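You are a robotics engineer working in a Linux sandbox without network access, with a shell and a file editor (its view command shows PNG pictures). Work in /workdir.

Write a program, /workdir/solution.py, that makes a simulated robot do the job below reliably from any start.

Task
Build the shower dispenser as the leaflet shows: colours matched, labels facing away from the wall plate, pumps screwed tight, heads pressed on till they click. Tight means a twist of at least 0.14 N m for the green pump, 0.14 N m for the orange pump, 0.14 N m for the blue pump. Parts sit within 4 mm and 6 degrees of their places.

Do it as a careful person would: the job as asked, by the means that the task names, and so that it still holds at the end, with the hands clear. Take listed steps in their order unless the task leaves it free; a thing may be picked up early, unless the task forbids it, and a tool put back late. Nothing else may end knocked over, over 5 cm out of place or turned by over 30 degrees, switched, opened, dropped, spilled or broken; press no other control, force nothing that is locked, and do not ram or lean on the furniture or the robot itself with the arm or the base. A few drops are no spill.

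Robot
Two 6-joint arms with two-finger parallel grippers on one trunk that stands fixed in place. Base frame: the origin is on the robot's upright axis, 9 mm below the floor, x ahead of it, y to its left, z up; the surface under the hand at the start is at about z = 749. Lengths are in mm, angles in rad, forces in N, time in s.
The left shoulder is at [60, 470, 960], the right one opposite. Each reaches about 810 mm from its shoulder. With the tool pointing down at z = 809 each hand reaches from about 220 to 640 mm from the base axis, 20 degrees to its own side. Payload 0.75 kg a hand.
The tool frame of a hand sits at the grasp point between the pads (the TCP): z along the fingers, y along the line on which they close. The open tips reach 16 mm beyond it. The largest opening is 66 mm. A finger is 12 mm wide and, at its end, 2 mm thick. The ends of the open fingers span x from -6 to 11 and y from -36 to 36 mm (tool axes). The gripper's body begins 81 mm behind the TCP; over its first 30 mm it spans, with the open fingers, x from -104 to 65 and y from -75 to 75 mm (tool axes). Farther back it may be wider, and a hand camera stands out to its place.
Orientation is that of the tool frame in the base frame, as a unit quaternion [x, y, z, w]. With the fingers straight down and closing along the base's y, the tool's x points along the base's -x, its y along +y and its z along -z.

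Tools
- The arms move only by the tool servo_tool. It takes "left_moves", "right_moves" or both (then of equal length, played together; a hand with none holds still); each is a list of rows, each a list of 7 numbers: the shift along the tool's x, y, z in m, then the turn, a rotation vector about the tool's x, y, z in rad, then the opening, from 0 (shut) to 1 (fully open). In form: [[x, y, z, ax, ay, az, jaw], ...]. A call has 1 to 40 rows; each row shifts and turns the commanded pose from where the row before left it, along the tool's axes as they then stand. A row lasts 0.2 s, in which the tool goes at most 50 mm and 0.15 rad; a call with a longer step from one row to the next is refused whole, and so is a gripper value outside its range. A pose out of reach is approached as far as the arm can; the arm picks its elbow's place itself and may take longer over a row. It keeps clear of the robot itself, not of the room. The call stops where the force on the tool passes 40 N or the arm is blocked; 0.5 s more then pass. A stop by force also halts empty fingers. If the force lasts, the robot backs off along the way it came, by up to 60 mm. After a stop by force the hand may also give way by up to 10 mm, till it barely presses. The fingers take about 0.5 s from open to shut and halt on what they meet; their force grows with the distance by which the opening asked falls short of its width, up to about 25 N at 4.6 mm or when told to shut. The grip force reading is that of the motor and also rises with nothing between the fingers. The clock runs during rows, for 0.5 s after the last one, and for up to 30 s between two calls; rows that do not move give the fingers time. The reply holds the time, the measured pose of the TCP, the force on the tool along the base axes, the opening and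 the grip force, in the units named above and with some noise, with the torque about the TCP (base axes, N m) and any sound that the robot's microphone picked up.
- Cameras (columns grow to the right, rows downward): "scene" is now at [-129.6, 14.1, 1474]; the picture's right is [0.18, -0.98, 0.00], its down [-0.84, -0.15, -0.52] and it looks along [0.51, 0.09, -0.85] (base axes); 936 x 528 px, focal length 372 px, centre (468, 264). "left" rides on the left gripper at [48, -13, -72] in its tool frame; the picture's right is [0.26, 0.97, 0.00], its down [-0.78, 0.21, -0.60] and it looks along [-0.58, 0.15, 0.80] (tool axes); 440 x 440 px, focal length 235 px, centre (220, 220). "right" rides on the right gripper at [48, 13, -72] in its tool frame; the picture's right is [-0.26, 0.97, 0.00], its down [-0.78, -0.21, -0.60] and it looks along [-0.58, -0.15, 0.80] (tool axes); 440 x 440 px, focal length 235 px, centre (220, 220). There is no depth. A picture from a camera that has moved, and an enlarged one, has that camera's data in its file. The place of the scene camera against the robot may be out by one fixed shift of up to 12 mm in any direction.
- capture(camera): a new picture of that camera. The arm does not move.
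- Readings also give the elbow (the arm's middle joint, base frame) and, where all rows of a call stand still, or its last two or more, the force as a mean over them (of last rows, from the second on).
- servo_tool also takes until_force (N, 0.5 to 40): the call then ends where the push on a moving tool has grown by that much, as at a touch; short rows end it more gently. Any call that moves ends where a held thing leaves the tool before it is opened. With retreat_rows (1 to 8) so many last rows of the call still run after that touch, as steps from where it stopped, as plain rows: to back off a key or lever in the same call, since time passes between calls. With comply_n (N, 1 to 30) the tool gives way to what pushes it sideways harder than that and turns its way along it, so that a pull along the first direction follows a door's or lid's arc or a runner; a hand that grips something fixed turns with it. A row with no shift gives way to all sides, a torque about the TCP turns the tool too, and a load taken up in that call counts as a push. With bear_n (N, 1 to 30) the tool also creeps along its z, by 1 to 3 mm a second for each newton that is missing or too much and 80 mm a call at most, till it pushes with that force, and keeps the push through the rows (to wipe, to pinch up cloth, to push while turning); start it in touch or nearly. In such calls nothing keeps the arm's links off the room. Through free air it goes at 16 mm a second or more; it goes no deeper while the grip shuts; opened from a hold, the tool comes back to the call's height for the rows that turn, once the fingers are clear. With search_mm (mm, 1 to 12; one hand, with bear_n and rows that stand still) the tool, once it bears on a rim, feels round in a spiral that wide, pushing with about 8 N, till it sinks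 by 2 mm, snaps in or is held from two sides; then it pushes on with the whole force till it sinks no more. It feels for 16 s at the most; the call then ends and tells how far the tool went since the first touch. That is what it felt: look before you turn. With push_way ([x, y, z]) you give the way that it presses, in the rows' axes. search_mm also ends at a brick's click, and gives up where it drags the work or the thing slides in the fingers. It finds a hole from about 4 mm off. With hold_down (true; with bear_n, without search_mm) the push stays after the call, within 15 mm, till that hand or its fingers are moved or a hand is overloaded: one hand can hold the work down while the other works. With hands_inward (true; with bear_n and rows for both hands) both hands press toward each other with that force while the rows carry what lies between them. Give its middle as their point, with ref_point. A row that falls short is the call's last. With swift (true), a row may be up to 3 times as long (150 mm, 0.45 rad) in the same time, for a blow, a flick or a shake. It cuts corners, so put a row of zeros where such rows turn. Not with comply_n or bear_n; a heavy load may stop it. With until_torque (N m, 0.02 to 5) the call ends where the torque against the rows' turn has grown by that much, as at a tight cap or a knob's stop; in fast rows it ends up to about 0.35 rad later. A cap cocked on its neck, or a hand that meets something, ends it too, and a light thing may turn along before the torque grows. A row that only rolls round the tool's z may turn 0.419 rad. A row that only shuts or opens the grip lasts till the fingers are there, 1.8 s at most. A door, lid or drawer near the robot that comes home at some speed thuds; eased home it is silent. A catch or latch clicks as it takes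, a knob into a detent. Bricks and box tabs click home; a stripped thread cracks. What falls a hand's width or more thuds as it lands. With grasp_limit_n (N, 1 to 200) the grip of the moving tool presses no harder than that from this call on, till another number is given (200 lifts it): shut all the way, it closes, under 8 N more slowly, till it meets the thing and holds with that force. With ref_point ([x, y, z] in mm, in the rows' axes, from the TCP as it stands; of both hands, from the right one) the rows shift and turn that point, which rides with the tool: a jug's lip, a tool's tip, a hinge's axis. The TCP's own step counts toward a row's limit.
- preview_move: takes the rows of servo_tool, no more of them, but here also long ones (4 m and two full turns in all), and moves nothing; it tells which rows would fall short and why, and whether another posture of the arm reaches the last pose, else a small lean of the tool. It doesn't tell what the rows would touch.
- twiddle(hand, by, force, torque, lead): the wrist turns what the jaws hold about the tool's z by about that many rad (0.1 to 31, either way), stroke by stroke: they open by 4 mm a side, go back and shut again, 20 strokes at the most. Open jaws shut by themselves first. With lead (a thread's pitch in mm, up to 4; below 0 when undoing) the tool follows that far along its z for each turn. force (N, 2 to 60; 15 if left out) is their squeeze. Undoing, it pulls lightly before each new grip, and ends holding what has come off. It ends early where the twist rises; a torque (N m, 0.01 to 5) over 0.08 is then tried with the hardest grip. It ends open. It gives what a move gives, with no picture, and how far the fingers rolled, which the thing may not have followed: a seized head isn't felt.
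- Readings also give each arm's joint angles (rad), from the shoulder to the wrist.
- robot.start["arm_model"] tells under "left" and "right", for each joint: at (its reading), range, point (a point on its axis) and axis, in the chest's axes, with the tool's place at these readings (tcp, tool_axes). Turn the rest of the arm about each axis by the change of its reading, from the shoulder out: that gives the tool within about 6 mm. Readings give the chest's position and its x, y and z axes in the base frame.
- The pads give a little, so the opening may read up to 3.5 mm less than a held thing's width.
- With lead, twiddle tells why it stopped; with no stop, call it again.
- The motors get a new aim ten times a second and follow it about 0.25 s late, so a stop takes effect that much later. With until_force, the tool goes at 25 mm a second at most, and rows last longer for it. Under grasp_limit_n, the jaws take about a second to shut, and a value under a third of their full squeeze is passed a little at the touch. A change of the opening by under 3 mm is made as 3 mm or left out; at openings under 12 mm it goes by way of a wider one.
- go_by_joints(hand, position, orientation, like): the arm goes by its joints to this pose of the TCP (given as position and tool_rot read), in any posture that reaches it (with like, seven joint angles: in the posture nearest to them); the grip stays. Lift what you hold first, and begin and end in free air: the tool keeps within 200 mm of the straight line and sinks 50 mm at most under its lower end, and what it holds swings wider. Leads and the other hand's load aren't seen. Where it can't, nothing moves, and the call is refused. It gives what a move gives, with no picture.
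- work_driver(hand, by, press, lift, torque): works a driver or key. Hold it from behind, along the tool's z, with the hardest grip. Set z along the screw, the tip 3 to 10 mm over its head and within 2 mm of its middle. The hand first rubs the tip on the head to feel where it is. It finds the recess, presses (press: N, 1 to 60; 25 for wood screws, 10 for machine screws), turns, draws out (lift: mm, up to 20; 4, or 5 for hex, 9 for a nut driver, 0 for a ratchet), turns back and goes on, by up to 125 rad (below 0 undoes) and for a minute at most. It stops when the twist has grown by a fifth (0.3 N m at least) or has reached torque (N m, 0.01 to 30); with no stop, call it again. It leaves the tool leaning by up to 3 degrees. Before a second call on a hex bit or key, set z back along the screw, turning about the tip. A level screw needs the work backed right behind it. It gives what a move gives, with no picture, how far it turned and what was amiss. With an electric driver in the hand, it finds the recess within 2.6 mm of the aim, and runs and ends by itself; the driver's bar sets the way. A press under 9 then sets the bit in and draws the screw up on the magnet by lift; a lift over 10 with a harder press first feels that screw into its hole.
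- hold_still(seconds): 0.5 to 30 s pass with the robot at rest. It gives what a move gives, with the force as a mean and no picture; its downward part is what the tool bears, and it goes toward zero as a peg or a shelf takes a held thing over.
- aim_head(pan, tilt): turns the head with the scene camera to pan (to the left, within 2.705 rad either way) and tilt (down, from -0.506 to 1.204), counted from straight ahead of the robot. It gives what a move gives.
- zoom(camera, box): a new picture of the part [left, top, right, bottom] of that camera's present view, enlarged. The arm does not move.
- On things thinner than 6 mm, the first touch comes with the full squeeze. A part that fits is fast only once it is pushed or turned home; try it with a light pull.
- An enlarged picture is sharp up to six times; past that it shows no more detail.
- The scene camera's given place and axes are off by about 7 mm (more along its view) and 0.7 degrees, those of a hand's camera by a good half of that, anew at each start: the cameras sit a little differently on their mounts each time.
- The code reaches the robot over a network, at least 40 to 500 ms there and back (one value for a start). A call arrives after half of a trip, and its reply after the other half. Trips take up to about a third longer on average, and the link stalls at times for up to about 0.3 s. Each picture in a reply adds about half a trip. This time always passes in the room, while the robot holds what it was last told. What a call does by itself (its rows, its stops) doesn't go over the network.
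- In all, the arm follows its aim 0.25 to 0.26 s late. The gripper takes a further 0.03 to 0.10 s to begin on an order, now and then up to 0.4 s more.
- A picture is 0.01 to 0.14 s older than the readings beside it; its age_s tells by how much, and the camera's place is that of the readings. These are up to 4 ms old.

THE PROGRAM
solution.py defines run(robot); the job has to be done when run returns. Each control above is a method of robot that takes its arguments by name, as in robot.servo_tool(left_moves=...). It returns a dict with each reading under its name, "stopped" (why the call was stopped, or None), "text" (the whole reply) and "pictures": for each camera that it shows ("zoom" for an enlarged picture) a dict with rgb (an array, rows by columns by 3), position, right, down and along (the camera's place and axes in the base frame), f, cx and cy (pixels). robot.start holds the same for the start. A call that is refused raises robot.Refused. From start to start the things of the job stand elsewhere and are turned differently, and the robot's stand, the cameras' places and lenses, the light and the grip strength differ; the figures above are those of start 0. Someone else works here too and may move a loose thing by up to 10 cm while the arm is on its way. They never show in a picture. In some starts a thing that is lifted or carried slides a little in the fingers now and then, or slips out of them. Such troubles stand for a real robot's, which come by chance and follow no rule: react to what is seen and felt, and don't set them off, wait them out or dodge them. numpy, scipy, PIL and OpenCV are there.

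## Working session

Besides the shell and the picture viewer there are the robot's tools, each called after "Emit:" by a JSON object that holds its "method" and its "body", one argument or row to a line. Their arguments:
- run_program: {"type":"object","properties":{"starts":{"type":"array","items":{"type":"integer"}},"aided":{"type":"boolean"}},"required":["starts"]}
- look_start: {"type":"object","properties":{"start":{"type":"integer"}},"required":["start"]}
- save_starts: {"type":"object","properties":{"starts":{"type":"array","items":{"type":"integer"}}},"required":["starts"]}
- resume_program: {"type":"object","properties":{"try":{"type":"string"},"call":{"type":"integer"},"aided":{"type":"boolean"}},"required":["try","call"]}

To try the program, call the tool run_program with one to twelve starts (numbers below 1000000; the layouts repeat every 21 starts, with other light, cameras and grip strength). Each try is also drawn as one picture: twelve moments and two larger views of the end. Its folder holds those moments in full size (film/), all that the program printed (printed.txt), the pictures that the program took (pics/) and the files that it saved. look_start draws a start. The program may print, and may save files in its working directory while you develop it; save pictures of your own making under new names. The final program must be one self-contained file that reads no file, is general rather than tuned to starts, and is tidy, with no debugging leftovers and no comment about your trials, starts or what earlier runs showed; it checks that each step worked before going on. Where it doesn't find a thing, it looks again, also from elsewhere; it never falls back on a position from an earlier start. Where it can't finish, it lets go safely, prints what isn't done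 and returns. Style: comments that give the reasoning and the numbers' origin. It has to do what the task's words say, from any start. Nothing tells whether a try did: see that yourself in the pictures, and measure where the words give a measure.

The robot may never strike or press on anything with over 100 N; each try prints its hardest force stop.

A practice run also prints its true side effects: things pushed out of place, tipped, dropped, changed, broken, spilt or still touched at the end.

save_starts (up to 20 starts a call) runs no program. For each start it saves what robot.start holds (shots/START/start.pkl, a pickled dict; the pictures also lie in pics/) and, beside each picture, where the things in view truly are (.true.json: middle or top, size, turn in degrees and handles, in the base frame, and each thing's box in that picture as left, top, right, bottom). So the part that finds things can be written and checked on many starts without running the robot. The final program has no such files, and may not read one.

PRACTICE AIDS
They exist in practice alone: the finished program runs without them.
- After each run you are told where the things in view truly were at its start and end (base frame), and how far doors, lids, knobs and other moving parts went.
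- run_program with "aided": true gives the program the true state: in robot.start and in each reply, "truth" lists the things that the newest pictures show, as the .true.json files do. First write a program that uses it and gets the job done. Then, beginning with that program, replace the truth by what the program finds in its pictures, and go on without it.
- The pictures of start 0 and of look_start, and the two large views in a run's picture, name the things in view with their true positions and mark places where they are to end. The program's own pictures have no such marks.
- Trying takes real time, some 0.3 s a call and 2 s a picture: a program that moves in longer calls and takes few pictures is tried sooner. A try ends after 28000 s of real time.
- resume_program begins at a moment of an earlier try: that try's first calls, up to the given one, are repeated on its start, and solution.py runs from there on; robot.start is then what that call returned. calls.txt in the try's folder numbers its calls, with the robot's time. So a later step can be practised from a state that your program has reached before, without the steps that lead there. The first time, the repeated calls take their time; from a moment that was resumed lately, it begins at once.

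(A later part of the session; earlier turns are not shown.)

```bash
cd /workdir && cat src/40_kinematics.py src/65_arm.py src/70_room.py
```

```text
# ---------------------------------------------------------------------------------------------
# Arm kinematics. Link lengths and joint ranges are those of robot.start["arm_model"], whose third
# joint is a dummy; the six others are waist, shoulder, elbow, forearm roll, wrist pitch and roll.
# ---------------------------------------------------------------------------------------------

UPPER_ARM, UPPER_ARM_KINK, FOREARM, HAND = 305.85, 0.19596, 300.0, 199.8
# The ranges keep a margin, and keep the elbow and the wrist bent, away from their singular postures.
JOINT_LOW = np.array([-1.3, -1.1, 0.42, -2.8, 0.25, -2.92])
JOINT_HIGH = np.array([1.6, 1.17, 2.9, 2.8, 2.12, 2.92])


def chain(side, q):
    """Points and axes of the six joints, and the tool's pose, by the nominal model (side: right 1, left -1)."""
    waist = shift(60, -470 * side, 960) @ turn("z", side * q[0])
    elbow = waist @ turn("y", q[1] + UPPER_ARM_KINK) @ shift(z=UPPER_ARM) @ turn("y", q[2] - UPPER_ARM_KINK)
    wrist = elbow @ shift(z=FOREARM) @ turn("z", side * q[3])
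    tool = wrist @ turn("y", q[4]) @ turn("z", side * q[5]) @ shift(z=HAND)
    points = np.array([T[:3, 3] for T in (waist, waist, elbow, wrist, wrist, wrist)])
    axes = np.array([side * waist[:3, 2], waist[:3, 1], waist[:3, 1],
                     side * wrist[:3, 2], wrist[:3, 1], side * tool[:3, 2]])
    return points, axes, tool


def joints_for(side, tools):
    """Joint angles for tool poses (one or an array) by the nominal model; out of reach, the arm points at them."""
    wrist = tools[..., :3, 3] - HAND * tools[..., :3, 2] - (60, -470 * side, 960)
    span = np.minimum(np.linalg.norm(wrist, axis=-1), UPPER_ARM + FOREARM - 2)
    waist = np.arctan2(wrist[..., 1], wrist[..., 0])
    lift = np.arccos(np.clip((UPPER_ARM ** 2 + span ** 2 - FOREARM ** 2) / (2 * UPPER_ARM * span), -1, 1))
    bend = np.arccos(np.clip((span ** 2 - UPPER_ARM ** 2 - FOREARM ** 2) / (2 * UPPER_ARM * FOREARM), -1, 1))
    shoulder = np.arccos(unit(wrist)[..., 2]) - lift
    cw, sw, cp, sp = (f(a)[..., None] for a in (waist, shoulder + bend) for f in (np.cos, np.sin))
    outward = cw * tools[..., 0, :3] + sw * tools[..., 1, :3]
    x = cp * outward - sp * tools[..., 2, :3]
    y = cw * tools[..., 1, :3] - sw * tools[..., 0, :3]
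    z = sp * outward + cp * tools[..., 2, :3]
    return np.stack([side * waist, shoulder - UPPER_ARM_KINK, bend + UPPER_ARM_KINK,
                     side * np.arctan2(y[..., 2], x[..., 2]), np.arccos(np.clip(z[..., 2], -1, 1)),
                     side * np.arctan2(z[..., 1], -z[..., 0])], -1)


def within_range(q):
    return ((q > JOINT_LOW) & (q < JOINT_HIGH)).all(-1)


def limited(q):
    """The nearest angles that the joints can take, using up the ranges' margins."""
    return np.clip(q, JOINT_LOW - 0.08, JOINT_HIGH + 0.04)


def weight_torques(side, q):
    """Torque (N m) of the arm's own weight on each joint, taking 0.8 kg for each of its three links."""
    points, axes, tool = chain(side, q)
    middles = ((points[1] + points[2]) / 2, (points[2] + points[3]) / 2, carry(tool, (-10, 0, -110)))
    torques = np.zeros(6)
    for middle, joints in zip(middles, (2, 3, 6)):
        arm = (middle - points) / 1000
        torques[:joints] += 7.8 * (arm[:, 0] * axes[:, 1] - arm[:, 1] * axes[:, 0])[:joints]
    return torques


# ---------------------------------------------------------------------------------------------
# Moving an arm
# ---------------------------------------------------------------------------------------------

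# A joint stops short of its aim by its friction, and sags under the arm's weight. These figures (rad,
# and rad per N m of weight_torques) were fitted to the readings of moves in free air.
FRICTION = np.array([2.0, 3.9, 3.0, 2.5, 2.8, 2.3]) / 1000
LOAD_FRICTION = np.array([0, 1.45, 1.0, 0, 0, 0]) / 1000
SAG = np.array([0, 2.75, 2.0, 10, 7, 0]) / 1000
STIFFNESS = np.array([43, 265, 227, 10, 37, 10])  # N m per rad
ROW_SHIFT, ROW_TURN, MOST_ROWS = 49.0, 0.147, 40  # just within servo_tool's limits
FAST, SLOW, CREEP = 44.0, 14.0, 6.0               # mm per row
EMPTY = 1.2                                       # the thinnest thing to be gripped, the wall plate, reads 3 mm


class Setback(Exception):
    """A step went wrong in a way that a fresh look and another try may mend."""


def spaced(side, waypoints, pace):
    """Joint angles along straight lines between waypoints, pace mm of tool travel apart, easing in and out."""
    rows = [0.0]
    for a, b in zip(waypoints, waypoints[1:]):
        middle = (a + b) / 2
        rate = to_twist(inverse(chain(side, middle)[2]) @ chain(side, middle + (b - a) / 100)[2]) * 100
        turning = max(np.linalg.norm(rate[3:]), abs(b - a).max())
        rows.append(rows[-1] + 1e-6 + max(np.linalg.norm(rate[:3]), 320 * turning) / pace)
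    count = int(rows[-1] + 2)
    steps = np.minimum(np.minimum(np.arange(count), np.arange(count)[::-1]) + 1, 3)
    marks = np.cumsum(steps) / steps.sum() * rows[-1]
    return np.array([np.interp(marks, rows, column) for column in np.array(waypoints).T]).T


class Arm:
    """Turns wanted joint readings into servo_tool rows, and keeps the arm's model up to date."""

    def __init__(self, robot, kalman, name):
        self.robot, self.name, self.side = robot, name, 1 if name == "right" else -1
        self.reply, self.jaw = robot.start, FULL_OPENING
        self.held = self.taken_at = None  # the part in the fingers, and the tool's pose when it was lifted
        self.model = ArmModel(kalman, self.side, self._angles())
        self.way, self.aim = np.zeros(6), self.q  # which way each joint last turned, and what it was told
        data = robot.capture(camera=name)["pictures"][name]
        mount = inverse(chain(self.side, self.q)[2]) @ camera_pose(data)
        self.camera = Camera(kalman, name, data, mount, [2.5, 2.5, 3.5, 0.006, 0.006, 0.006], self.model)

    @property
    def q(self):
        return self.model.q

    @property
    def opening(self):
        return self.reply[self.name + "_opening"]

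    @property
    def twist(self):
        """The torque (N m) that the hand exerts clockwise about its fingers."""
        return -chain(self.side, self.q)[2][:3, 2] @ self.reply[self.name + "_wrist_torque"]

    def _angles(self):
        """The joint readings, which are rounded to 1 mrad, sharpened by the finer reading of the position."""
        q = np.delete(self.reply[self.name + "_joint angles"], 2)
        points, axes, tool = chain(self.side, q)
        miss = self.reply[self.name + "_position"] - tool[:3, 3]
        return q + 0.7 * np.linalg.pinv(np.cross(axes, tool[:3, 3] - points).T) @ miss

    def _aim_for(self, q, push=0.0):
        """What to tell the joints so that they come to q, there pushing down with this force."""
        torques = weight_torques(self.side, q)
        points, axes, tool = chain(self.side, q)
        pushing = -push * np.cross(axes, tool[:3, 3] - points)[:, 2] / 1000
        way = np.clip(pushing / 0.5, -1, 1) if push else self.way
        return q + way * (FRICTION + LOAD_FRICTION * abs(torques - pushing)) - SAG * torques + pushing / STIFFNESS

    def take_reply(self, reply, touching=False):
        """Takes in the readings. Rows are steps from an aim that cannot be read; in free air the readings tell it."""
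        self.reply = reply
        self.model.moved_to(self._angles())
        self.camera.opening = self.opening
        if reply["stopped"]:
            self.aim = self.q
        elif not touching:
            self.aim = self._aim_for(self.q)

    def play(self, path, touching=False, pushes=0.0, **options):
        """Runs through these joint angles, a row each. Returns why the robot stopped, if it did."""
        rows, last = [], self.q
        for q, push in zip(path, np.broadcast_to(pushes, len(path))):
            moved = abs(q - last) > 5e-4
            self.way, last = np.where(moved, np.sign(q - last), self.way), np.where(moved, q, last)
            aim = self._aim_for(q, push)
            step = to_twist(inverse(chain(self.side, self.aim)[2]) @ chain(self.side, aim)[2])
            count = int(max(np.linalg.norm(step[:3]) / ROW_SHIFT, np.linalg.norm(step[3:]) / ROW_TURN)) + 1
            tools = [chain(self.side, between)[2] for between in np.linspace(self.aim, aim, count + 1)]
            for a, b in zip(tools, tools[1:]):
                step = to_twist(inverse(a) @ b)
                rows.append(np.r_[step[:3] / 1000, step[3:], self.jaw / FULL_OPENING].tolist())
            self.aim = aim
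        for first in range(0, len(rows), MOST_ROWS):
            reply = self.robot.servo_tool(**{self.name + "_moves": rows[first:first + MOST_ROWS]}, **options)
            if reply["stopped"]:
                break
        trace("play", self, path[-1], reply, touching)
        self.take_reply(reply, touching)
        return reply["stopped"]

    def move(self, waypoints, pace, touching=False):
        """Goes through these joint angles; any stop on the way is a setback."""
        if stopped := self.play(spaced(self.side, [self.q, *waypoints], pace), touching):
            raise Setback(f"the {self.name} arm was stopped: {stopped}")
        if self.held and self.opening < EMPTY:
            raise Setback(f"the {self.held.name} has left the fingers")

    def line_to(self, tool):
        """Waypoints, 15 mm apart, on the straight line to a true pose of the tool."""
        start = self.model.pose
        twist = to_twist(inverse(start) @ tool)
        shares = np.linspace(0, 1, int(np.linalg.norm(twist[:3]) / 15) + 2)[1:]
        return [limited(self.model.solve(start @ from_twist(share * twist))) for share in shares]

    def nearest(self, tool, point, wrist_only=False):
        """Joint angles that bring a point of the tool, and less exactly its attitude, to a pose close by.

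        A big joint that turns back lands a millimetre off, so small corrections are left to the wrist.
        """
        now, rows = self.model.locate()
        weigh = np.diag([1, 1, 0.4, 60, 60, 80]) @ adjoint(shift(*-carry(now, point)) @ now)
        effect, miss = weigh @ rows[:, self.model.slot][:, ArmModel.OFFSET], weigh @ to_twist(inverse(now) @ tool)
        options = []
        for used in itertools.product((0, not wrist_only), repeat=3):
            change = np.linalg.lstsq(effect * (*used, 1, 1, 1), miss, rcond=1e-4)[0]
            doubt = (change * self.way < -5e-4) * (0.6, 1.2, 1.2, 0.2, 0.2, 0)
            options.append((np.linalg.norm(np.r_[effect @ change - miss, doubt]), self.q + change))
        return min(options, key=lambda option: option[0])[1]

    def roll(self, angle):
        """Rolls the hand on from its present aim, whatever it bears on, and gives it a moment."""
        rows = [[0] * 5 + [step, self.jaw / FULL_OPENING] for step in (angle, 0)]
        self.aim = self.aim + self.side * angle * np.eye(6)[5]
        self.take_reply(self.robot.servo_tool(**{self.name + "_moves": rows}), touching=True)

    def set_jaw(self, opening):
        self.jaw = min(opening, FULL_OPENING)
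        self.roll(0)

    def balls(self, q):
        """Balls in the map that cover the hand, its load and the forearm at these angles."""
        points, tool = self.model.true_chain(q)
        balls = hand_balls(self.opening if self.held else max(self.opening, self.jaw))
        if self.held:
            skin = carry(self.held.local, self.held.shape.skin)
            balls = np.vstack([balls, np.c_[skin, np.zeros(len(skin))]])
        forearm = np.c_[np.linspace(points[3], points[2], 7), np.full(7, 42)]
        return np.vstack([np.c_[carry(tool, balls[:, :3]), balls[:, 3]], forearm])

# ---------------------------------------------------------------------------------------------
# Keeping clear
# ---------------------------------------------------------------------------------------------

ROOMY = 30.0  # a clearance beyond which more makes no difference


def clearance(items, centres, radii):
    """The least gap, up to ROOMY, between each set of balls (the last axis) and the (shape, pose) items."""
    flat, radii = centres.reshape(-1, 3), np.broadcast_to(radii, centres.shape[:-1]).ravel()
    gaps, low, high = np.full(len(flat), ROOMY), flat.min(0, initial=FAR), flat.max(0, initial=-FAR)
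    for shape, T in items:
        middle = carry(T, shape.middle)
        if np.linalg.norm(np.clip(middle, low, high) - middle) < shape.reach + radii.max(initial=0) + ROOMY:
            local = carry(inverse(T), flat)
            outside = abs(local - shape.middle) - (shape.corners[-1] - shape.middle)
            near = np.flatnonzero(np.maximum(np.maximum(outside[:, 0], outside[:, 1]), outside[:, 2]) - radii < gaps)
            gaps[near] = np.minimum(gaps[near], shape.distance(local[near]) - radii[near])
    return gaps.reshape(centres.shape[:-1]).min(-1)


def raised(q, angle):
    """The posture with the arm swung up about the shoulder, and the hand pointing about as before."""
    return limited(q + angle * np.array([0, -1, 0, 0, np.cos(q[3]), 0]))


class Room:
    """What the arms have to keep clear of: table, deck, leaflet, the things in the map, and each other."""

    def __init__(self, sight, arms):
        self.sight, self.arms = sight, arms
        self.reserved = []  # pairs of a part and a block that is kept free for it

    def items(self, *ignored):
        return self.sight.fixtures() + [part.item for part in self.sight.known() if not (part.in_hand or part in ignored)]

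    def gaps(self, arm, path):
        """The arm's clearance at each of these joint angles."""
        balls = np.array([arm.balls(q) for q in path])
        centres, radii = balls[..., :3], balls[..., 3]
        gaps = np.minimum(clearance(self.items(), centres, radii),
                          (centres[..., 2] - radii).min(1) - self.sight.table.pose[2, 3])
        other = next(other for other in self.arms if other is not arm)
        for *centre, radius in other.balls(other.q):
            if radius > 20:
                gaps = np.minimum(gaps, (np.linalg.norm(centres - centre, axis=2) - radii).min(1) - radius - 15)
        return gaps

    def _squeeze(self, arm, waypoints):
        """How tight a way is: 0 with 25 mm of room all along, and 1 with 5 mm.

        Close to either end no more room can be asked for than there is at that end.
        """
        gaps = self.gaps(arm, [waypoints[0], *spaced(arm.side, waypoints, 20)])
        ends, steps = np.minimum(gaps, 0.6 * gaps)[[0, -1]], 2.0 * np.arange(len(gaps))
        wanted = np.minimum(np.minimum(ends[0] + steps, ends[1] + steps[::-1]), 25)
        return ((wanted - gaps) / (0.7 * np.maximum(wanted, 0) + 2.5)).max()

    def _easiest(self, arm, ways):
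        """The first of these ways that has room, or else the least tight; and how tight it is."""
        best = np.inf, None
        for way in ways:
            best = min(best, (self._squeeze(arm, way), way), key=lambda option: option[0])
            if best[0] < 0.1:
                break
        return best

    def _out_from_under(self, arm, q):
        """A posture level with this one from which the arm is free to rise."""
        tool = arm.model.true_chain(q)[1]
        aside = (limited(arm.model.solve(shift(far * np.cos(a), far * np.sin(a)) @ tool))
                 for far, a in grid((45, 90, 140), full_circle(8)))
        return self._easiest(arm, ([q, via, raised(via, 0.45)] for via in [q, *aside]))[1][1]

    def route(self, arm, goal):
        """Waypoints to the goal: the lowest arch that keeps clear, with a step aside at its ends if need be."""
        def arches(a, b):
            return ([arm.q, a, raised(a, up), raised(b, down), b, goal]
                    for up, down in sorted(itertools.product((0, 0.12, 0.27, 0.45, 0.7), repeat=2), key=sum))

        best = self._easiest(arm, arches(arm.q, goal))
        if best[0] > 0.4:
            ends = [self._out_from_under(arm, q) for q in (arm.q, goal)]
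            best = min(best, self._easiest(arm, arches(*ends)), key=lambda option: option[0])
        trace("route", best[0])
        if best[0] > 1.2:
            raise Setback(f"the {arm.name} arm has no clear way")
        return best[1][1:]
```

```bash
cd /workdir && cat src/75_grasps.py src/78_scout.py
```

```text
# ---------------------------------------------------------------------------------------------
# Choosing arm and grasp, and places to set a part down where one grasp cannot do it all
# ---------------------------------------------------------------------------------------------

SPARE_OPENING = 13.0  # beyond a part's width, to take it and to let it go
LIFT = 20.0           # straight up from the table
HEAVY_REACH = 590.0   # with the hand farther out than this, the shoulder is too weak to lift the bracket
# Costs only rank the choices: setting a part down on its way, and clearing another out of the hand's way.
RELAY_COST, CLEARING_COST = 4.0, 9.0


class Grasp:
    """The tool's pose in a part's frame, the width between the fingers there, and how much it is disliked."""

    def __init__(self, tool, width, cost):
        self.tool, self.width, self.cost = tool, width, cost
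        self.opening = min(width + SPARE_OPENING, FULL_OPENING)


def pinches(frame, width, depth, tilts, cost=0.0, floor=-FAR):
    """Grasps that close along a frame's y axis, tilted (in degrees) about that axis from straight down.

    The tips reach up to depth beyond the frame's origin, but their corners stay above the floor.
    """
    grasps = []
    for tilt, flip in itertools.product(np.radians(tilts), (0, np.pi)):
        deepest = (frame[2, 3] - floor - 6 * abs(np.sin(tilt))) / max(np.cos(tilt), 0.1)
        tool = frame @ turn("y", np.pi + tilt) @ turn("z", flip) @ shift(-TIP_SIDE, 0, min(depth, deepest) - TIP_REACH)
        grasps.append(Grasp(tool, width, cost))
    return grasps


def grasps_for(kind):
    across, leaning, all_round = turn("z", np.pi / 2), np.arange(-60, 61, 10), np.arange(-160, 161, 20)
    if kind == "bottle":
        tilts = np.arange(-90, 91, 15)
        by_neck = [pinches(shift(z=133) @ turn("z", a), 24, 11, (-85, -65, -45, 45, 65, 85), 5, SHOULDER + 3)
                   for a in full_circle(16)[:8]]
        return sum(by_neck, pinches(shift(z=101), 46, 17, tilts) + pinches(shift(z=101) @ across, 52, 17, tilts, 0.5))
    if kind == "bracket":
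        # It is taken by its wall plate, or by the two walls between neighbouring pockets.
        by_pockets = [pinches(shift(x, 5, 26) @ across, 21, 8, (-20, -30, -45), 2) for x in (-37.5, 37.5)]
        by_wall = [pinches(shift(x, 30.5, 54), 3, 16, np.arange(-70, 71, 10), abs(x) / 15, LIP + 3) for x in (-45, 0, 45)]
        return sum(by_pockets + by_wall, [])
    if kind == "plate":
        return sum((pinches(shift(x, 0, 9), 54, 9, leaning, abs(x) / 12, 2) for x in (-25, 0, 25)), [])
    if kind == "collar":
        return pinches(shift(z=5), 37, 4, leaning, 0, 1.2)
    if kind == "pump":
        return sum((pinches(shift(z=10.5), 34, depth, np.arange(-130, 131, 10), cost)
                    for depth, cost in ((10, 0), (4, 3))), [])
    # A head is taken beside its spout, or else from the spout's tip to its back.
    by_sides = [pinches(shift(z=10) @ across @ turn("z", a), 22, 8, leaning, 2 * abs(a), 2.5) for a in (0, -0.55, 0.55)]
    return sum(by_sides, pinches(shift(0, -11.5, 14.5), 44, 7, all_round, 4))


def equivalents(part, T):
    """Poses at which the part looks just as it does at T; a lying round part's y axis stays about level."""
    if not part.round:
        return np.array([T @ turn("z", a) for a in full_circle(2 if part.kind == "plate" else 1)])
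    row, spins = 0, full_circle(24)
    if abs(T[2, 2]) < 0.9:
        row, spins = 2, spins[abs(np.sin(spins)) < 0.6]
    return np.array([T @ turn("z", np.arctan2(T[row, 1], T[row, 0]) + a) for a in spins])


def backed_off(tools, distance):
    """The tool's pose drawn back half along its fingers and half upwards."""
    moved = tools.copy()
    moved[..., :3, 3] += distance * unit(np.array([0, 0, 1]) - tools[..., :3, 2])
    return moved


def approach_balls(tools, opening):
    """Centres and radii of the balls that cover the hand at these poses and on its last way there."""
    balls = hand_balls(opening)
    centres = [carry_each(backed_off(tools, distance), balls) for distance in (0, 20, 45)]
    return np.concatenate(centres, -2), np.tile(balls[:, 3], 3)


def strain(q):
    """A cost that grows near the ends of the joints' ranges, and with a rolled forearm, which sags."""
    margin = np.maximum(np.minimum(q - JOINT_LOW, JOINT_HIGH - q), 0)
    return 1.5 * np.exp(-margin / 0.12).sum(-1) + 0.3 * abs(q[..., 3])


def haul(arm, part, tools):
    """The way that a part has to be dragged towards the shoulder before it can be lifted."""
    inward = (arm.model.shoulder[:3, 3] - tools[..., :3, 3] + 100 * tools[..., :3, 2]) * (1, 1, 0)
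    excess = np.linalg.norm(inward, axis=-1, keepdims=True) - HEAVY_REACH
    return unit(inward) * np.maximum(excess, 0) * (part.kind == "bracket")


def reach_costs(arm, part, tools, travel, dragging=False):
    """Cost of holding the part with the tool at these poses and straight above them; infinite out of reach."""
    stages, way = np.array([tools] * 3), haul(arm, part, tools)
    stages[..., :3, 3] += [share * (way + (0, 0, travel + 10)) for share in (0, 0.5, 1)]
    q, drag = arm.model.solve(stages), np.linalg.norm(way, axis=-1)
    possible = within_range(q).all(0) & (abs(np.diff(q, axis=0)).max((0, -1)) < 0.25 + travel / 400 + drag / 150)
    costs = strain(q).max(0) + 2 * (1 + tools[..., 2, 2]) + np.sqrt(drag) / 2
    return np.where(possible & (dragging | (drag == 0)), costs, np.inf)


class Place:
    """A pose for a part on some base, the height from which it goes straight down there, and a dislike."""

    def __init__(self, base, local, travel=LIFT, cost=0.0):
        self.base, self.local, self.travel, self.cost = base, local, travel, cost

    @property
    def pose(self):
        return self.base.pose @ self.local


class Planner:
    """The cheapest way of one part to its goal, as a chain of grasps with stops on the table between them.

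    A part that is only to be put aside makes at least one stop, and what is now at its goal does not count.
    """

    def __init__(self, room, part, goal, grasps, aside=False):
        self.room, self.part, self.goal, self.grasps, self.aside = room, part, goal, grasps, aside
        self.tools = np.array([grasp.tool for grasp in grasps])
        self.dislike = np.array([grasp.cost for grasp in grasps])
        self.openings = np.array([grasp.opening for grasp in grasps])
        self.items, self.table = room.items(part), room.sight.table
        self.spot_items = self.items + [block for owner, block in room.reserved if owner is not part]

    def _off_table(self, tools):
        """Which of these poses (any x grasps) keep the hand out of the table."""
        balls = np.array([hand_balls(opening) for opening in self.openings])
        heights = np.einsum("...gj,gnj->...gn", tools[..., 2, :3], balls[..., :3]) + tools[..., 2, 3:]
        return (heights - balls[..., 3]).min(-1) > self.table.pose[2, 3] - 1.5

    def costs(self, place, items):
        """Cost for each arm, equivalent pose and grasp of having the hand at this place, among these items."""
        tools = equivalents(self.part, place.pose)[:, None] @ self.tools
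        costs = np.array([reach_costs(arm, self.part, tools, place.travel, place.base is self.part)
                          for arm in self.room.arms])
        costs[:, ~self._off_table(tools)] = np.inf
        for opening in np.unique(self.openings):
            chosen = np.isfinite(costs).any(0) & (self.openings == opening)
            gap = clearance(items, *approach_balls(tools[chosen], opening))
            costs[:, chosen] += np.where(gap > 0, 3 * np.exp(-abs(gap) / 3), np.inf)
        return costs

    def spots(self, rest):
        """Free places on the table for the part lying in this way; those with more room are liked better."""
        part = self.part
        headings = full_circle({"collar": 1, "bracket": 24}.get(part.kind, 12))
        poses = level_poses(np.arange(270, 600, 40), np.arange(-440, 441, 55), headings) @ rest
        skin = carry_each(self.table.pose @ poses, part.shape.skin[::max(1, len(part.shape.skin) // 60)])
        gaps = np.minimum(clearance(self.spot_items, skin, 15) + 15, self.room.sight.inside_rim(skin).min(1) - 40)
        return [Place(self.table, T, cost=4 * np.exp(-(gap - 15) / 10)) for T, gap in zip(poses, gaps) if gap > 15]

    def _rough_costs(self, spots):
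        """Costs (spots x arms x grasps) by reach alone, for spots that differ only in position and heading."""
        tools = np.array([equivalents(self.part, spot.pose) for spot in spots])[:, :, None]
        spin, grasp = np.nonzero(self._off_table(tools[0] @ self.tools))
        costs = np.full((len(spots), 2, tools.shape[1], len(self.grasps)), np.inf)
        for first, (number, arm) in itertools.product(range(0, len(spots), 200), enumerate(self.room.arms)):
            some = slice(first, first + 200)
            costs[some, number, spin, grasp] = reach_costs(arm, self.part, tools[some, spin, 0] @ self.tools[grasp], LIFT)
        return costs.min(2)

    def cheapest(self, first_costs):
        """Given the costs (arms x grasps) of getting hold of the part: the arm's number, the grasp's
        number, and the place to take it next."""
        goal_costs = self.costs(self.goal, [] if self.aside else self.items).min(1)
        places, total = [self.goal], (first_costs + self.dislike + goal_costs)[None]
        if self.aside or not total.min() < first_costs.min() + goal_costs.min() + RELAY_COST:
            spots, costs = [], []
            for rest in self.part.rests:
                if more := self.spots(rest):
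                    spots, costs = spots + more, [*costs, *self._rough_costs(more)]
                    places = [self.goal, *spots]
                    total = self._with_stops(first_costs, goal_costs, spots, np.array(costs))
                    if np.isfinite(total.min()):
                        break
        if not np.isfinite(total.min()):
            raise Setback(f"no grasp takes the {self.part.name} to its place")
        place, arm, grasp = np.unravel_index(total.argmin(), total.shape)
        return arm, grasp, places[place]

    def _with_stops(self, first_costs, goal_costs, spots, costs):
        """The whole cost by way of the goal and each spot, with up to three stops. The slow test for things
        in the way is made only for the spots on the best chain, until that chain no longer changes."""
        fees, tested = np.array([spot.cost + RELAY_COST for spot in spots]), set()
        while True:
            levels = [np.concatenate([goal_costs[None], np.full(costs.shape, np.inf)])]
            for _ in range(3):
                from_spot = fees + (costs + self.dislike + levels[0].min(0)).min((1, 2))
                levels.insert(0, np.concatenate([goal_costs[None], costs + from_spot[:, None, None]]))
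            if self.aside:
                levels[0][0] = np.inf
            holding, chain_of_spots = first_costs, set()
            for onward in levels:
                spot = (holding + self.dislike + onward).min((1, 2)).argmin() - 1
                if spot < 0:
                    break
                holding = costs[spot]
                chain_of_spots.add(spot)
            if chain_of_spots <= tested:
                return first_costs + self.dislike + levels[0]
            for spot in chain_of_spots - tested:
                costs[spot] = self.costs(spots[spot], self.spot_items).min(1)
            tested |= chain_of_spots

# ---------------------------------------------------------------------------------------------
# Finding the parts and keeping track of them
# ---------------------------------------------------------------------------------------------

def facing(arm, waist, radius, height, tilt=0.0, swing=0.0, roll=0.0):
    """Joint angles with the tool at a radius from the shoulder, tilted outwards from straight down."""
    tool = (shift(60, -470 * arm.side, height) @ turn("z", arm.side * waist) @ shift(x=radius)
            @ turn("z", arm.side * swing) @ turn("y", np.pi - tilt) @ turn("z", arm.side * roll))
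    return joints_for(arm.side, tool)


class Scout:
    """Takes the cameras to where they are needed. Only one arm is out over the table at a time."""

    def __init__(self, robot):
        self.kalman = Filter()
        self.sight = Sight(robot, self.kalman)
        self.parts, self.table = self.sight.parts, self.sight.table
        self.arms = [Arm(robot, self.kalman, name) for name in ("left", "right")]
        self.room = Room(self.sight, self.arms)
        self.lost = set()  # parts that are not where the map has them

    def park(self, arm):
        """Takes the arm out to its own side, clear of the work and of the scene camera's view."""
        parked = facing(arm, -0.62, 295, 1060)
        if abs(arm.q - parked)[:3].max() > 0.1:
            arm.move(self.room.route(arm, parked), FAST)

    def travel(self, arm, q):
        for other in self.arms:
            if other is not arm:
                self.park(other)
        arm.move(self.room.route(arm, limited(q)), FAST)

    def look(self, arm, touched=(), close_on=None, parts=None):
        """Brings the map up to date with a picture from the hand. Returns it, and the verdict on each part."""
        picture = self.sight.picture(arm.camera, close_on)
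        verdicts = {}
        for part in sorted(parts or self.sight.known(), key=lambda part: part in touched):
            stirs = (GRIPPED, SLIPPED) if part.in_hand else (TOUCHED if part in touched else STILL, MOVED)
            verdicts[part] = self.sight.follow(arm.camera, picture, part, stirs)
        trace("look", self, arm, verdicts)
        return picture, verdicts

    def survey(self):
        """Looks the whole table over with the scene camera, for parts that are new or have moved."""
        for arm in self.arms:
            self.park(arm)
        sight = self.sight
        if sight.scene is None:
            sight.aim_scene_camera()
        picture = sight.panorama()
        sight.find_leaflet(picture)
        verdicts = {part: part.known and sight.follow(sight.scene, picture, part) for part in self.parts.values()}
        # A part that is half hidden is found once the thing in front of it is in the map.
        for part in 2 * list(self.parts.values()):
            if not verdicts[part] and part.holder is None and sight.find(sight.scene, picture, part, part in self.lost):
                verdicts[part] = True
        self.lost |= {part for part in sight.loose() if verdicts[part] is False}
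        self.lost -= {part for part in self.parts.values() if verdicts[part]}
        sight.find_leaflet(picture)  # again, now that the parts have told the table's height
        trace("look", self, None, verdicts)
        return picture

    def calibrate(self, arm):
        """Looks at the table in five unlike postures, which sorts out the errors of the arm and its camera."""
        height = self.table.pose[2, 3] + 215
        for waist, radius, tilt, swing, roll in ((0.2, 340, 0, 0, -0.3), (0.95, 430, 0.25, -0.9, 1.3),
                                                 (0.7, 520, 0, 0, 2.6), (0.6, 590, 0.55, 0.8, -0.4),
                                                 (0.15, 470, 0.1, 0, -1.9)):
            self.travel(arm, facing(arm, waist, radius, height, tilt, swing, roll))
            picture, verdicts = self.look(arm)
            for part in self.parts.values():
                if verdicts.get(part, False) is False:
                    self.sight.find(arm.camera, picture, part)

    def view(self, points, distance, shunned=()):
        """Takes a hand to where its camera sees most of these points, away from the shunned eyes. Returns the arm."""
        middle, options = points.mean(0), []
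        attitudes = np.array([turn("z", a) @ turn("y", np.pi - tilt) @ turn("z", roll)
                              for a, tilt, roll in grid(full_circle(12), (0.1, 0.45, 0.8), full_circle(8))])
        for arm in self.arms:
            # The middle is to show above the fingertips, a quarter of the way down the picture.
            tools, ahead = attitudes.copy(), carry(arm.camera.local, distance * unit(np.array([0, -0.35, 1])))
            tools[:, :3, 3] = middle - tools[:, :3, :3] @ ahead
            q = arm.model.solve(tools)
            costs = strain(q) + 0.5 * np.linalg.norm((q - arm.q) * (2, 1, 1, 1, 1, 0.6), axis=1)
            options += [(costs[k], arm, tools[k]) for k in np.flatnonzero(within_range(q))]
        balls, items, best = hand_balls(FULL_OPENING), self.room.items(), (np.inf, None, None)
        for cost, arm, tool in sorted(options, key=lambda option: option[0]):
            eye, centres = tool @ arm.camera.local, carry(tool, balls[:, :3])
            cost += sum(6 * np.exp(-np.linalg.norm(eye[:3, 3] - old) / (0.5 * distance)) for old in shunned)
            if (cost < best[0] and (centres[:, 2] - balls[:, 3]).min() > self.table.pose[2, 3] + 25
                    and clearance(items, centres, balls[:, 3]) > 25):
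                seen = arm.camera.framed(carry(inverse(eye), points)) & self.sight.unhidden(eye[:3, 3], points)
                best = min(best, (cost + 10 * (1 - seen.mean()), arm, tool), key=lambda option: option[0])
        _, arm, tool = best
        if arm is None:
            raise Setback("no hand can get a view")
        arm.jaw = FULL_OPENING
        self.travel(arm, arm.model.solve(tool))
        return arm

    def search(self, part):
        """Looks for a part that is not in the map or is lost: with the scene camera, and then from close by,
        first where its colour shows unexplained, where it was last, and where that camera cannot see."""
        sight = self.sight
        camera, picture = sight.scene, self.survey()
        points = grid(np.arange(200, 740, 30), np.arange(-660, 661, 30), [self.table.pose[2, 3] + 12])
        points = points[(sight.inside_rim(points) > 0) & (clearance(self.room.items(part)[2:], points[:, None], 0) > 0)]
        apart = np.linalg.norm(points[:, None] - points, axis=2)
        odds, unseen, eyes = np.where(sight.unhidden(camera.pose[:3, 3], points, part), 0.1, 1), np.ones(len(points)), []
        odds += part.known * np.exp(-np.linalg.norm((points - part.pose[:3, 3])[:, :2], axis=1) / 80)
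        while (part in self.lost or not part.known) and len(eyes) < 16:
            for clue in sight.clues(camera, picture, part):
                odds += 10 * np.exp(-np.linalg.norm(points - clue, axis=1) / 25)
            nearby = apart[(np.exp(-apart / 50) @ (odds * unseen)).argmax()] < 80
            likeliest = points[np.argsort(-odds * unseen * nearby)[:8]]
            unseen[nearby] *= 0.4
            trace("say", "SEARCH", part.name, likeliest.mean(0))
            try:
                arm = self.view(likeliest, 210, eyes)
            except Setback:
                eyes.append(likeliest[0])
                continue
            camera, picture = arm.camera, self.look(arm)[0]
            eyes.append(camera.pose[:3, 3])
            unseen[camera.framed(carry(inverse(camera.pose), points)) & sight.unhidden(eyes[-1], points, part)] *= 0.4
            if (sight.find(camera, picture, part, True)
                    or any(sight.find(camera, sight.picture(camera, clue + part.shape.reach * 1.5 * CUBE), part, True)
                           for clue in sight.clues(camera, picture, part)[:2])):
                self.lost.discard(part)
        if part in self.lost or not part.known:
            raise Setback(f"the {part.name} is nowhere to be seen")

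    def confirm(self, arm, part):
        """Looks for the part where the hand expects it, and failing that all over the picture."""
        picture, verdicts = self.look(arm, [part])
        if verdicts[part] or self.look(arm, [part], part.surroundings(12))[1][part]:
            return True
        if not self.sight.find(arm.camera, picture, part, any_rest=True):
            self.lost.add(part)
            raise Setback(f"the {part.name} is not where it was")
        return False
```

```bash
cd /workdir && cat src/80_handler.py
```

```text
# ---------------------------------------------------------------------------------------------
# Taking and putting parts
# ---------------------------------------------------------------------------------------------

READY = 75.0  # the hand looks at a part from this far back before it takes it, and after it has let go
TIPS = np.array([TIP_SIDE, 0, TIP_REACH])


def settle(arm, tool, within, point=TIPS):
    """Comes to a pose in stages, and corrects until a point of the tool is that close across the table."""
    back = unit(arm.model.pose[:3, 3] - tool[:3, 3])
    arm.move(arm.line_to(shift(*8 * back) @ tool), SLOW)
    home_in(arm, tool, within, point)


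def home_in(arm, tool, within, point):
    for _ in range(4):
        arm.move([arm.nearest(tool, point)], CREEP)
        if np.linalg.norm((carry(arm.model.pose, point) - carry(tool, point)) * (1, 1, 0.25)) < within:
            break


def withdraw(arm):
    arm.move(arm.line_to(backed_off(arm.model.pose, READY)), SLOW)


@contextlib.contextmanager
def venture(arm):
    """If anything goes wrong in the tight spot that the hand now enters, it comes straight back out."""
    start = arm.model.pose
    try:
        yield
    except Setback:
        if arm.jaw == 0 and not arm.held:
            arm.set_jaw(arm.opening + SPARE_OPENING)
        arm.move(arm.line_to(start), SLOW)
        raise


class Handler(Scout):
    """Takes parts and puts them down. destinations holds the place at which each part is to end."""

    def __init__(self, robot):
        super().__init__(robot)
        self.destinations = {}

    def clearable(self, part):
        """The things that may be put aside to make room for a part."""
        waiting = [part, *(owner for owner, _ in self.room.reserved)]
        return [other for other in self.sight.loose() if other not in waiting]

    def choose_grasp(self, part, goal, aside, inertia):
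        """The arm and grasp that best get the part to the goal; inertia is the cost of a rad of joint travel."""
        planner = Planner(self.room, part, goal, grasps_for(part.kind), aside)
        here, poses = Place(part, np.eye(4), goal.travel if part.holder else LIFT), equivalents(part, part.pose)
        costs = np.minimum(planner.costs(here, planner.items),
                           planner.costs(here, self.room.items(part, *self.clearable(part))) + CLEARING_COST)
        ready = backed_off(poses[:, None] @ planner.tools, READY)
        costs += [inertia * np.linalg.norm(arm.model.solve(ready) - arm.q, axis=-1) for arm in self.arms]
        number, choice, _ = planner.cheapest(costs.min(1))
        # The map takes over that one of the part's equivalent poses to which the grasp belongs.
        spin = inverse(part.pose) @ poses[costs[number, :, choice].argmin()]
        self.kalman.redefine(part.slot, adjoint(inverse(spin)) @ part.rows)
        part.local = part.local @ spin
        trace("plan", self, part, self.arms[number], planner.grasps[choice], costs[number, :, choice].min())
        return self.arms[number], planner.grasps[choice]

    def make_room(self, arm, part, grasp):
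        """Puts aside the first thing that lies on the part, or in its way or the hand's. Returns whether there was one."""
        tool = part.pose @ grasp.tool
        centres, radii = approach_balls(tool, grasp.opening)
        drag = haul(arm, part, tool)
        lifted = [(part.shape, shift(z=height) @ part.pose) for height in range(4, 40, 4)]
        dragged = [(part.shape, shift(*share * drag) @ part.pose) for share in (0.25, 0.5, 0.75, 1) if drag.any()]
        for other in self.clearable(part):
            skin = carry(other.pose, other.shape.skin)
            if min(clearance([other.item], centres, radii), clearance(lifted, skin, -0.5), clearance(dragged, skin, 8)) <= 0:
                around = part.surroundings(25)
                needed = np.vstack([around, around + drag, centres - radii[:, None], centres + radii[:, None]])
                self.room.reserved.append((part, (block_shape(needed.min(0), needed.max(0), TABLE), np.eye(4))))
                try:
                    self.put_aside(other)
                finally:
                    self.room.reserved.pop()
                return True
        return False

    def put_aside(self, part):
        trace("say", "ASIDE", part.name)
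        arm = self.pick(part, self.destinations[part], aside=True)
        self.set_down(arm, self.carry_on(arm, self.destinations[part], aside=True))

    def pick(self, part, goal, aside=False):
        """Takes the part and lifts it. Returns the arm."""
        if part in self.lost or not part.known:
            self.search(part)
        seen = False
        for _ in range(9):
            # Once the hand is there, it keeps its grasp unless another is much better.
            arm, grasp = self.choose_grasp(part, goal, aside, 2 if seen else 0.2)
            ready = limited(arm.model.solve(backed_off(part.pose @ grasp.tool, READY)))
            if self.make_room(arm, part, grasp):
                seen = False
            elif seen and abs(ready - arm.q).max() < 0.15:
                with venture(arm):
                    self.grip(arm, part, grasp, goal.travel if part.holder else LIFT)
                return arm
            else:
                arm.jaw = FULL_OPENING
                self.travel(arm, ready)
                seen = self.confirm(arm, part)
        raise Setback(f"the {part.name} does not keep still")

    def grip(self, arm, part, grasp, travel):
        """Closes in on the part, with a last look just before the fingers pass it, grips it and lifts it."""
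        arm.jaw, planned = grasp.opening, part.pose @ grasp.tool
        settle(arm, backed_off(planned, 36 if part.kind in ("bottle", "bracket") else 24), 1.5)
        there = self.look(arm, parts=[part])[1][part]
        tool = part.pose @ grasp.tool
        if there is False or np.linalg.norm(tool[:3, 3] - planned[:3, 3]) > 5:
            raise Setback(f"the {part.name} has moved")
        arm.move(arm.line_to(backed_off(tool, 8)), SLOW)
        arm.move(arm.line_to(tool), CREEP, touching=True)
        arm.set_jaw(0)
        trace("gripped", self, part, arm, grasp)
        if not max(grasp.width - 5, EMPTY) < arm.opening < grasp.width + 3:
            raise Setback(f"the fingers missed the {part.name}")
        self.kalman.loosen(part, [2, 2, 0.5, 0.005, 0.005, 0.1], shift(*tool[:3, 3]))
        self.kalman.hand_over(part, arm.model)
        arm.held, arm.taken_at = part, tool
        if (drag := haul(arm, part, tool)).any():
            arm.taken_at = shift(*drag) @ tool
            arm.move(arm.line_to(shift(z=2) @ arm.taken_at), CREEP, touching=True)
        arm.move(arm.line_to(shift(z=travel + 15) @ arm.taken_at), SLOW)
        self.check_grip(arm)

    def check_grip(self, arm, touched=(), close_on=None, parts=None):
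        """Sees how the part sits in the fingers, and that it still does."""
        verdicts = self.look(arm, touched, close_on, parts)[1]
        if verdicts[arm.held] is False:
            raise Setback(f"the {arm.held.name} has slipped")
        return verdicts

    @staticmethod
    def above(arm, place, height):
        """The tool's pose with its load this high above a place."""
        return shift(z=height) @ place.pose @ inverse(arm.held.local)

    def carry_on(self, arm, goal, aside=False):
        """Takes the held part to above the goal, or above the next stop on its way there. Returns that place."""
        part, number = arm.held, self.arms.index(arm)
        grasps = [Grasp(inverse(part.local), arm.opening, 0), *grasps_for(part.kind)]
        planner, first_costs = Planner(self.room, part, goal, grasps, aside), np.full((2, len(grasps)), np.inf)
        first_costs[number, 0] = 0
        chosen = planner.cheapest(first_costs)[2]
        wanted = equivalents(part, chosen.pose)[planner.costs(chosen, planner.items)[number, :, 0].argmin()]
        place = Place(chosen, inverse(chosen.pose) @ wanted, chosen.travel)
        trace("bring", self, part, arm, place, chosen is goal)
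        self.travel(arm, arm.model.solve(self.above(arm, place, place.travel + 25)))
        return place

    def bring(self, part, goal):
        """Gets the part to above the goal. Returns the arm that holds it, and the goal as turned for that grasp."""
        for _ in range(5):
            arm = self.pick(part, goal)
            place = self.carry_on(arm, goal)
            if place.base is goal:
                return arm, place
            self.set_down(arm, place)
        raise Setback(f"the {part.name} gets no nearer to its place")

    def set_down(self, arm, place):
        """Stands the held part on the table."""
        part = arm.held
        self.check_grip(arm)
        with venture(arm):
            settle(arm, self.above(arm, place, 10), 2, part.local[:3, 3])
            arm.move(arm.line_to(self.above(arm, place, -1)), CREEP, touching=True)
        self.release(arm)
        self.sight.lay(part, inverse(self.table.pose) @ place.pose, FLAT)
        withdraw(arm)
        self.confirm(arm, part)

    def release(self, arm):
        part, arm.held = arm.held, None
        self.kalman.hand_over(part, None)
        self.kalman.loosen(part, [1.5, 1.5, 3, 0.04, 0.04, 0.03])
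        arm.set_jaw(arm.opening + SPARE_OPENING)

    def free_hand(self, arm):
        """Sets down what the hand still holds after a setback: on a free spot, or else where it came from."""
        part = arm.held
        arm.set_jaw(0)
        if arm.opening > EMPTY:
            with contextlib.suppress(Setback):
                self.set_down(arm, self.carry_on(arm, self.destinations[part], aside=True))
        if arm.held and arm.opening > EMPTY:
            lowest = carry(arm.taken_at @ part.local, part.shape.skin)[:, 2].min()
            tool = shift(z=max(self.table.pose[2, 3] - lowest, 0) + 2) @ arm.taken_at
            self.travel(arm, arm.model.solve(shift(z=45) @ tool))
            arm.play(arm.line_to(tool), touching=True, until_force=15)
        if arm.held:
            self.release(arm)
            self.lost.add(part)
            withdraw(arm)
```

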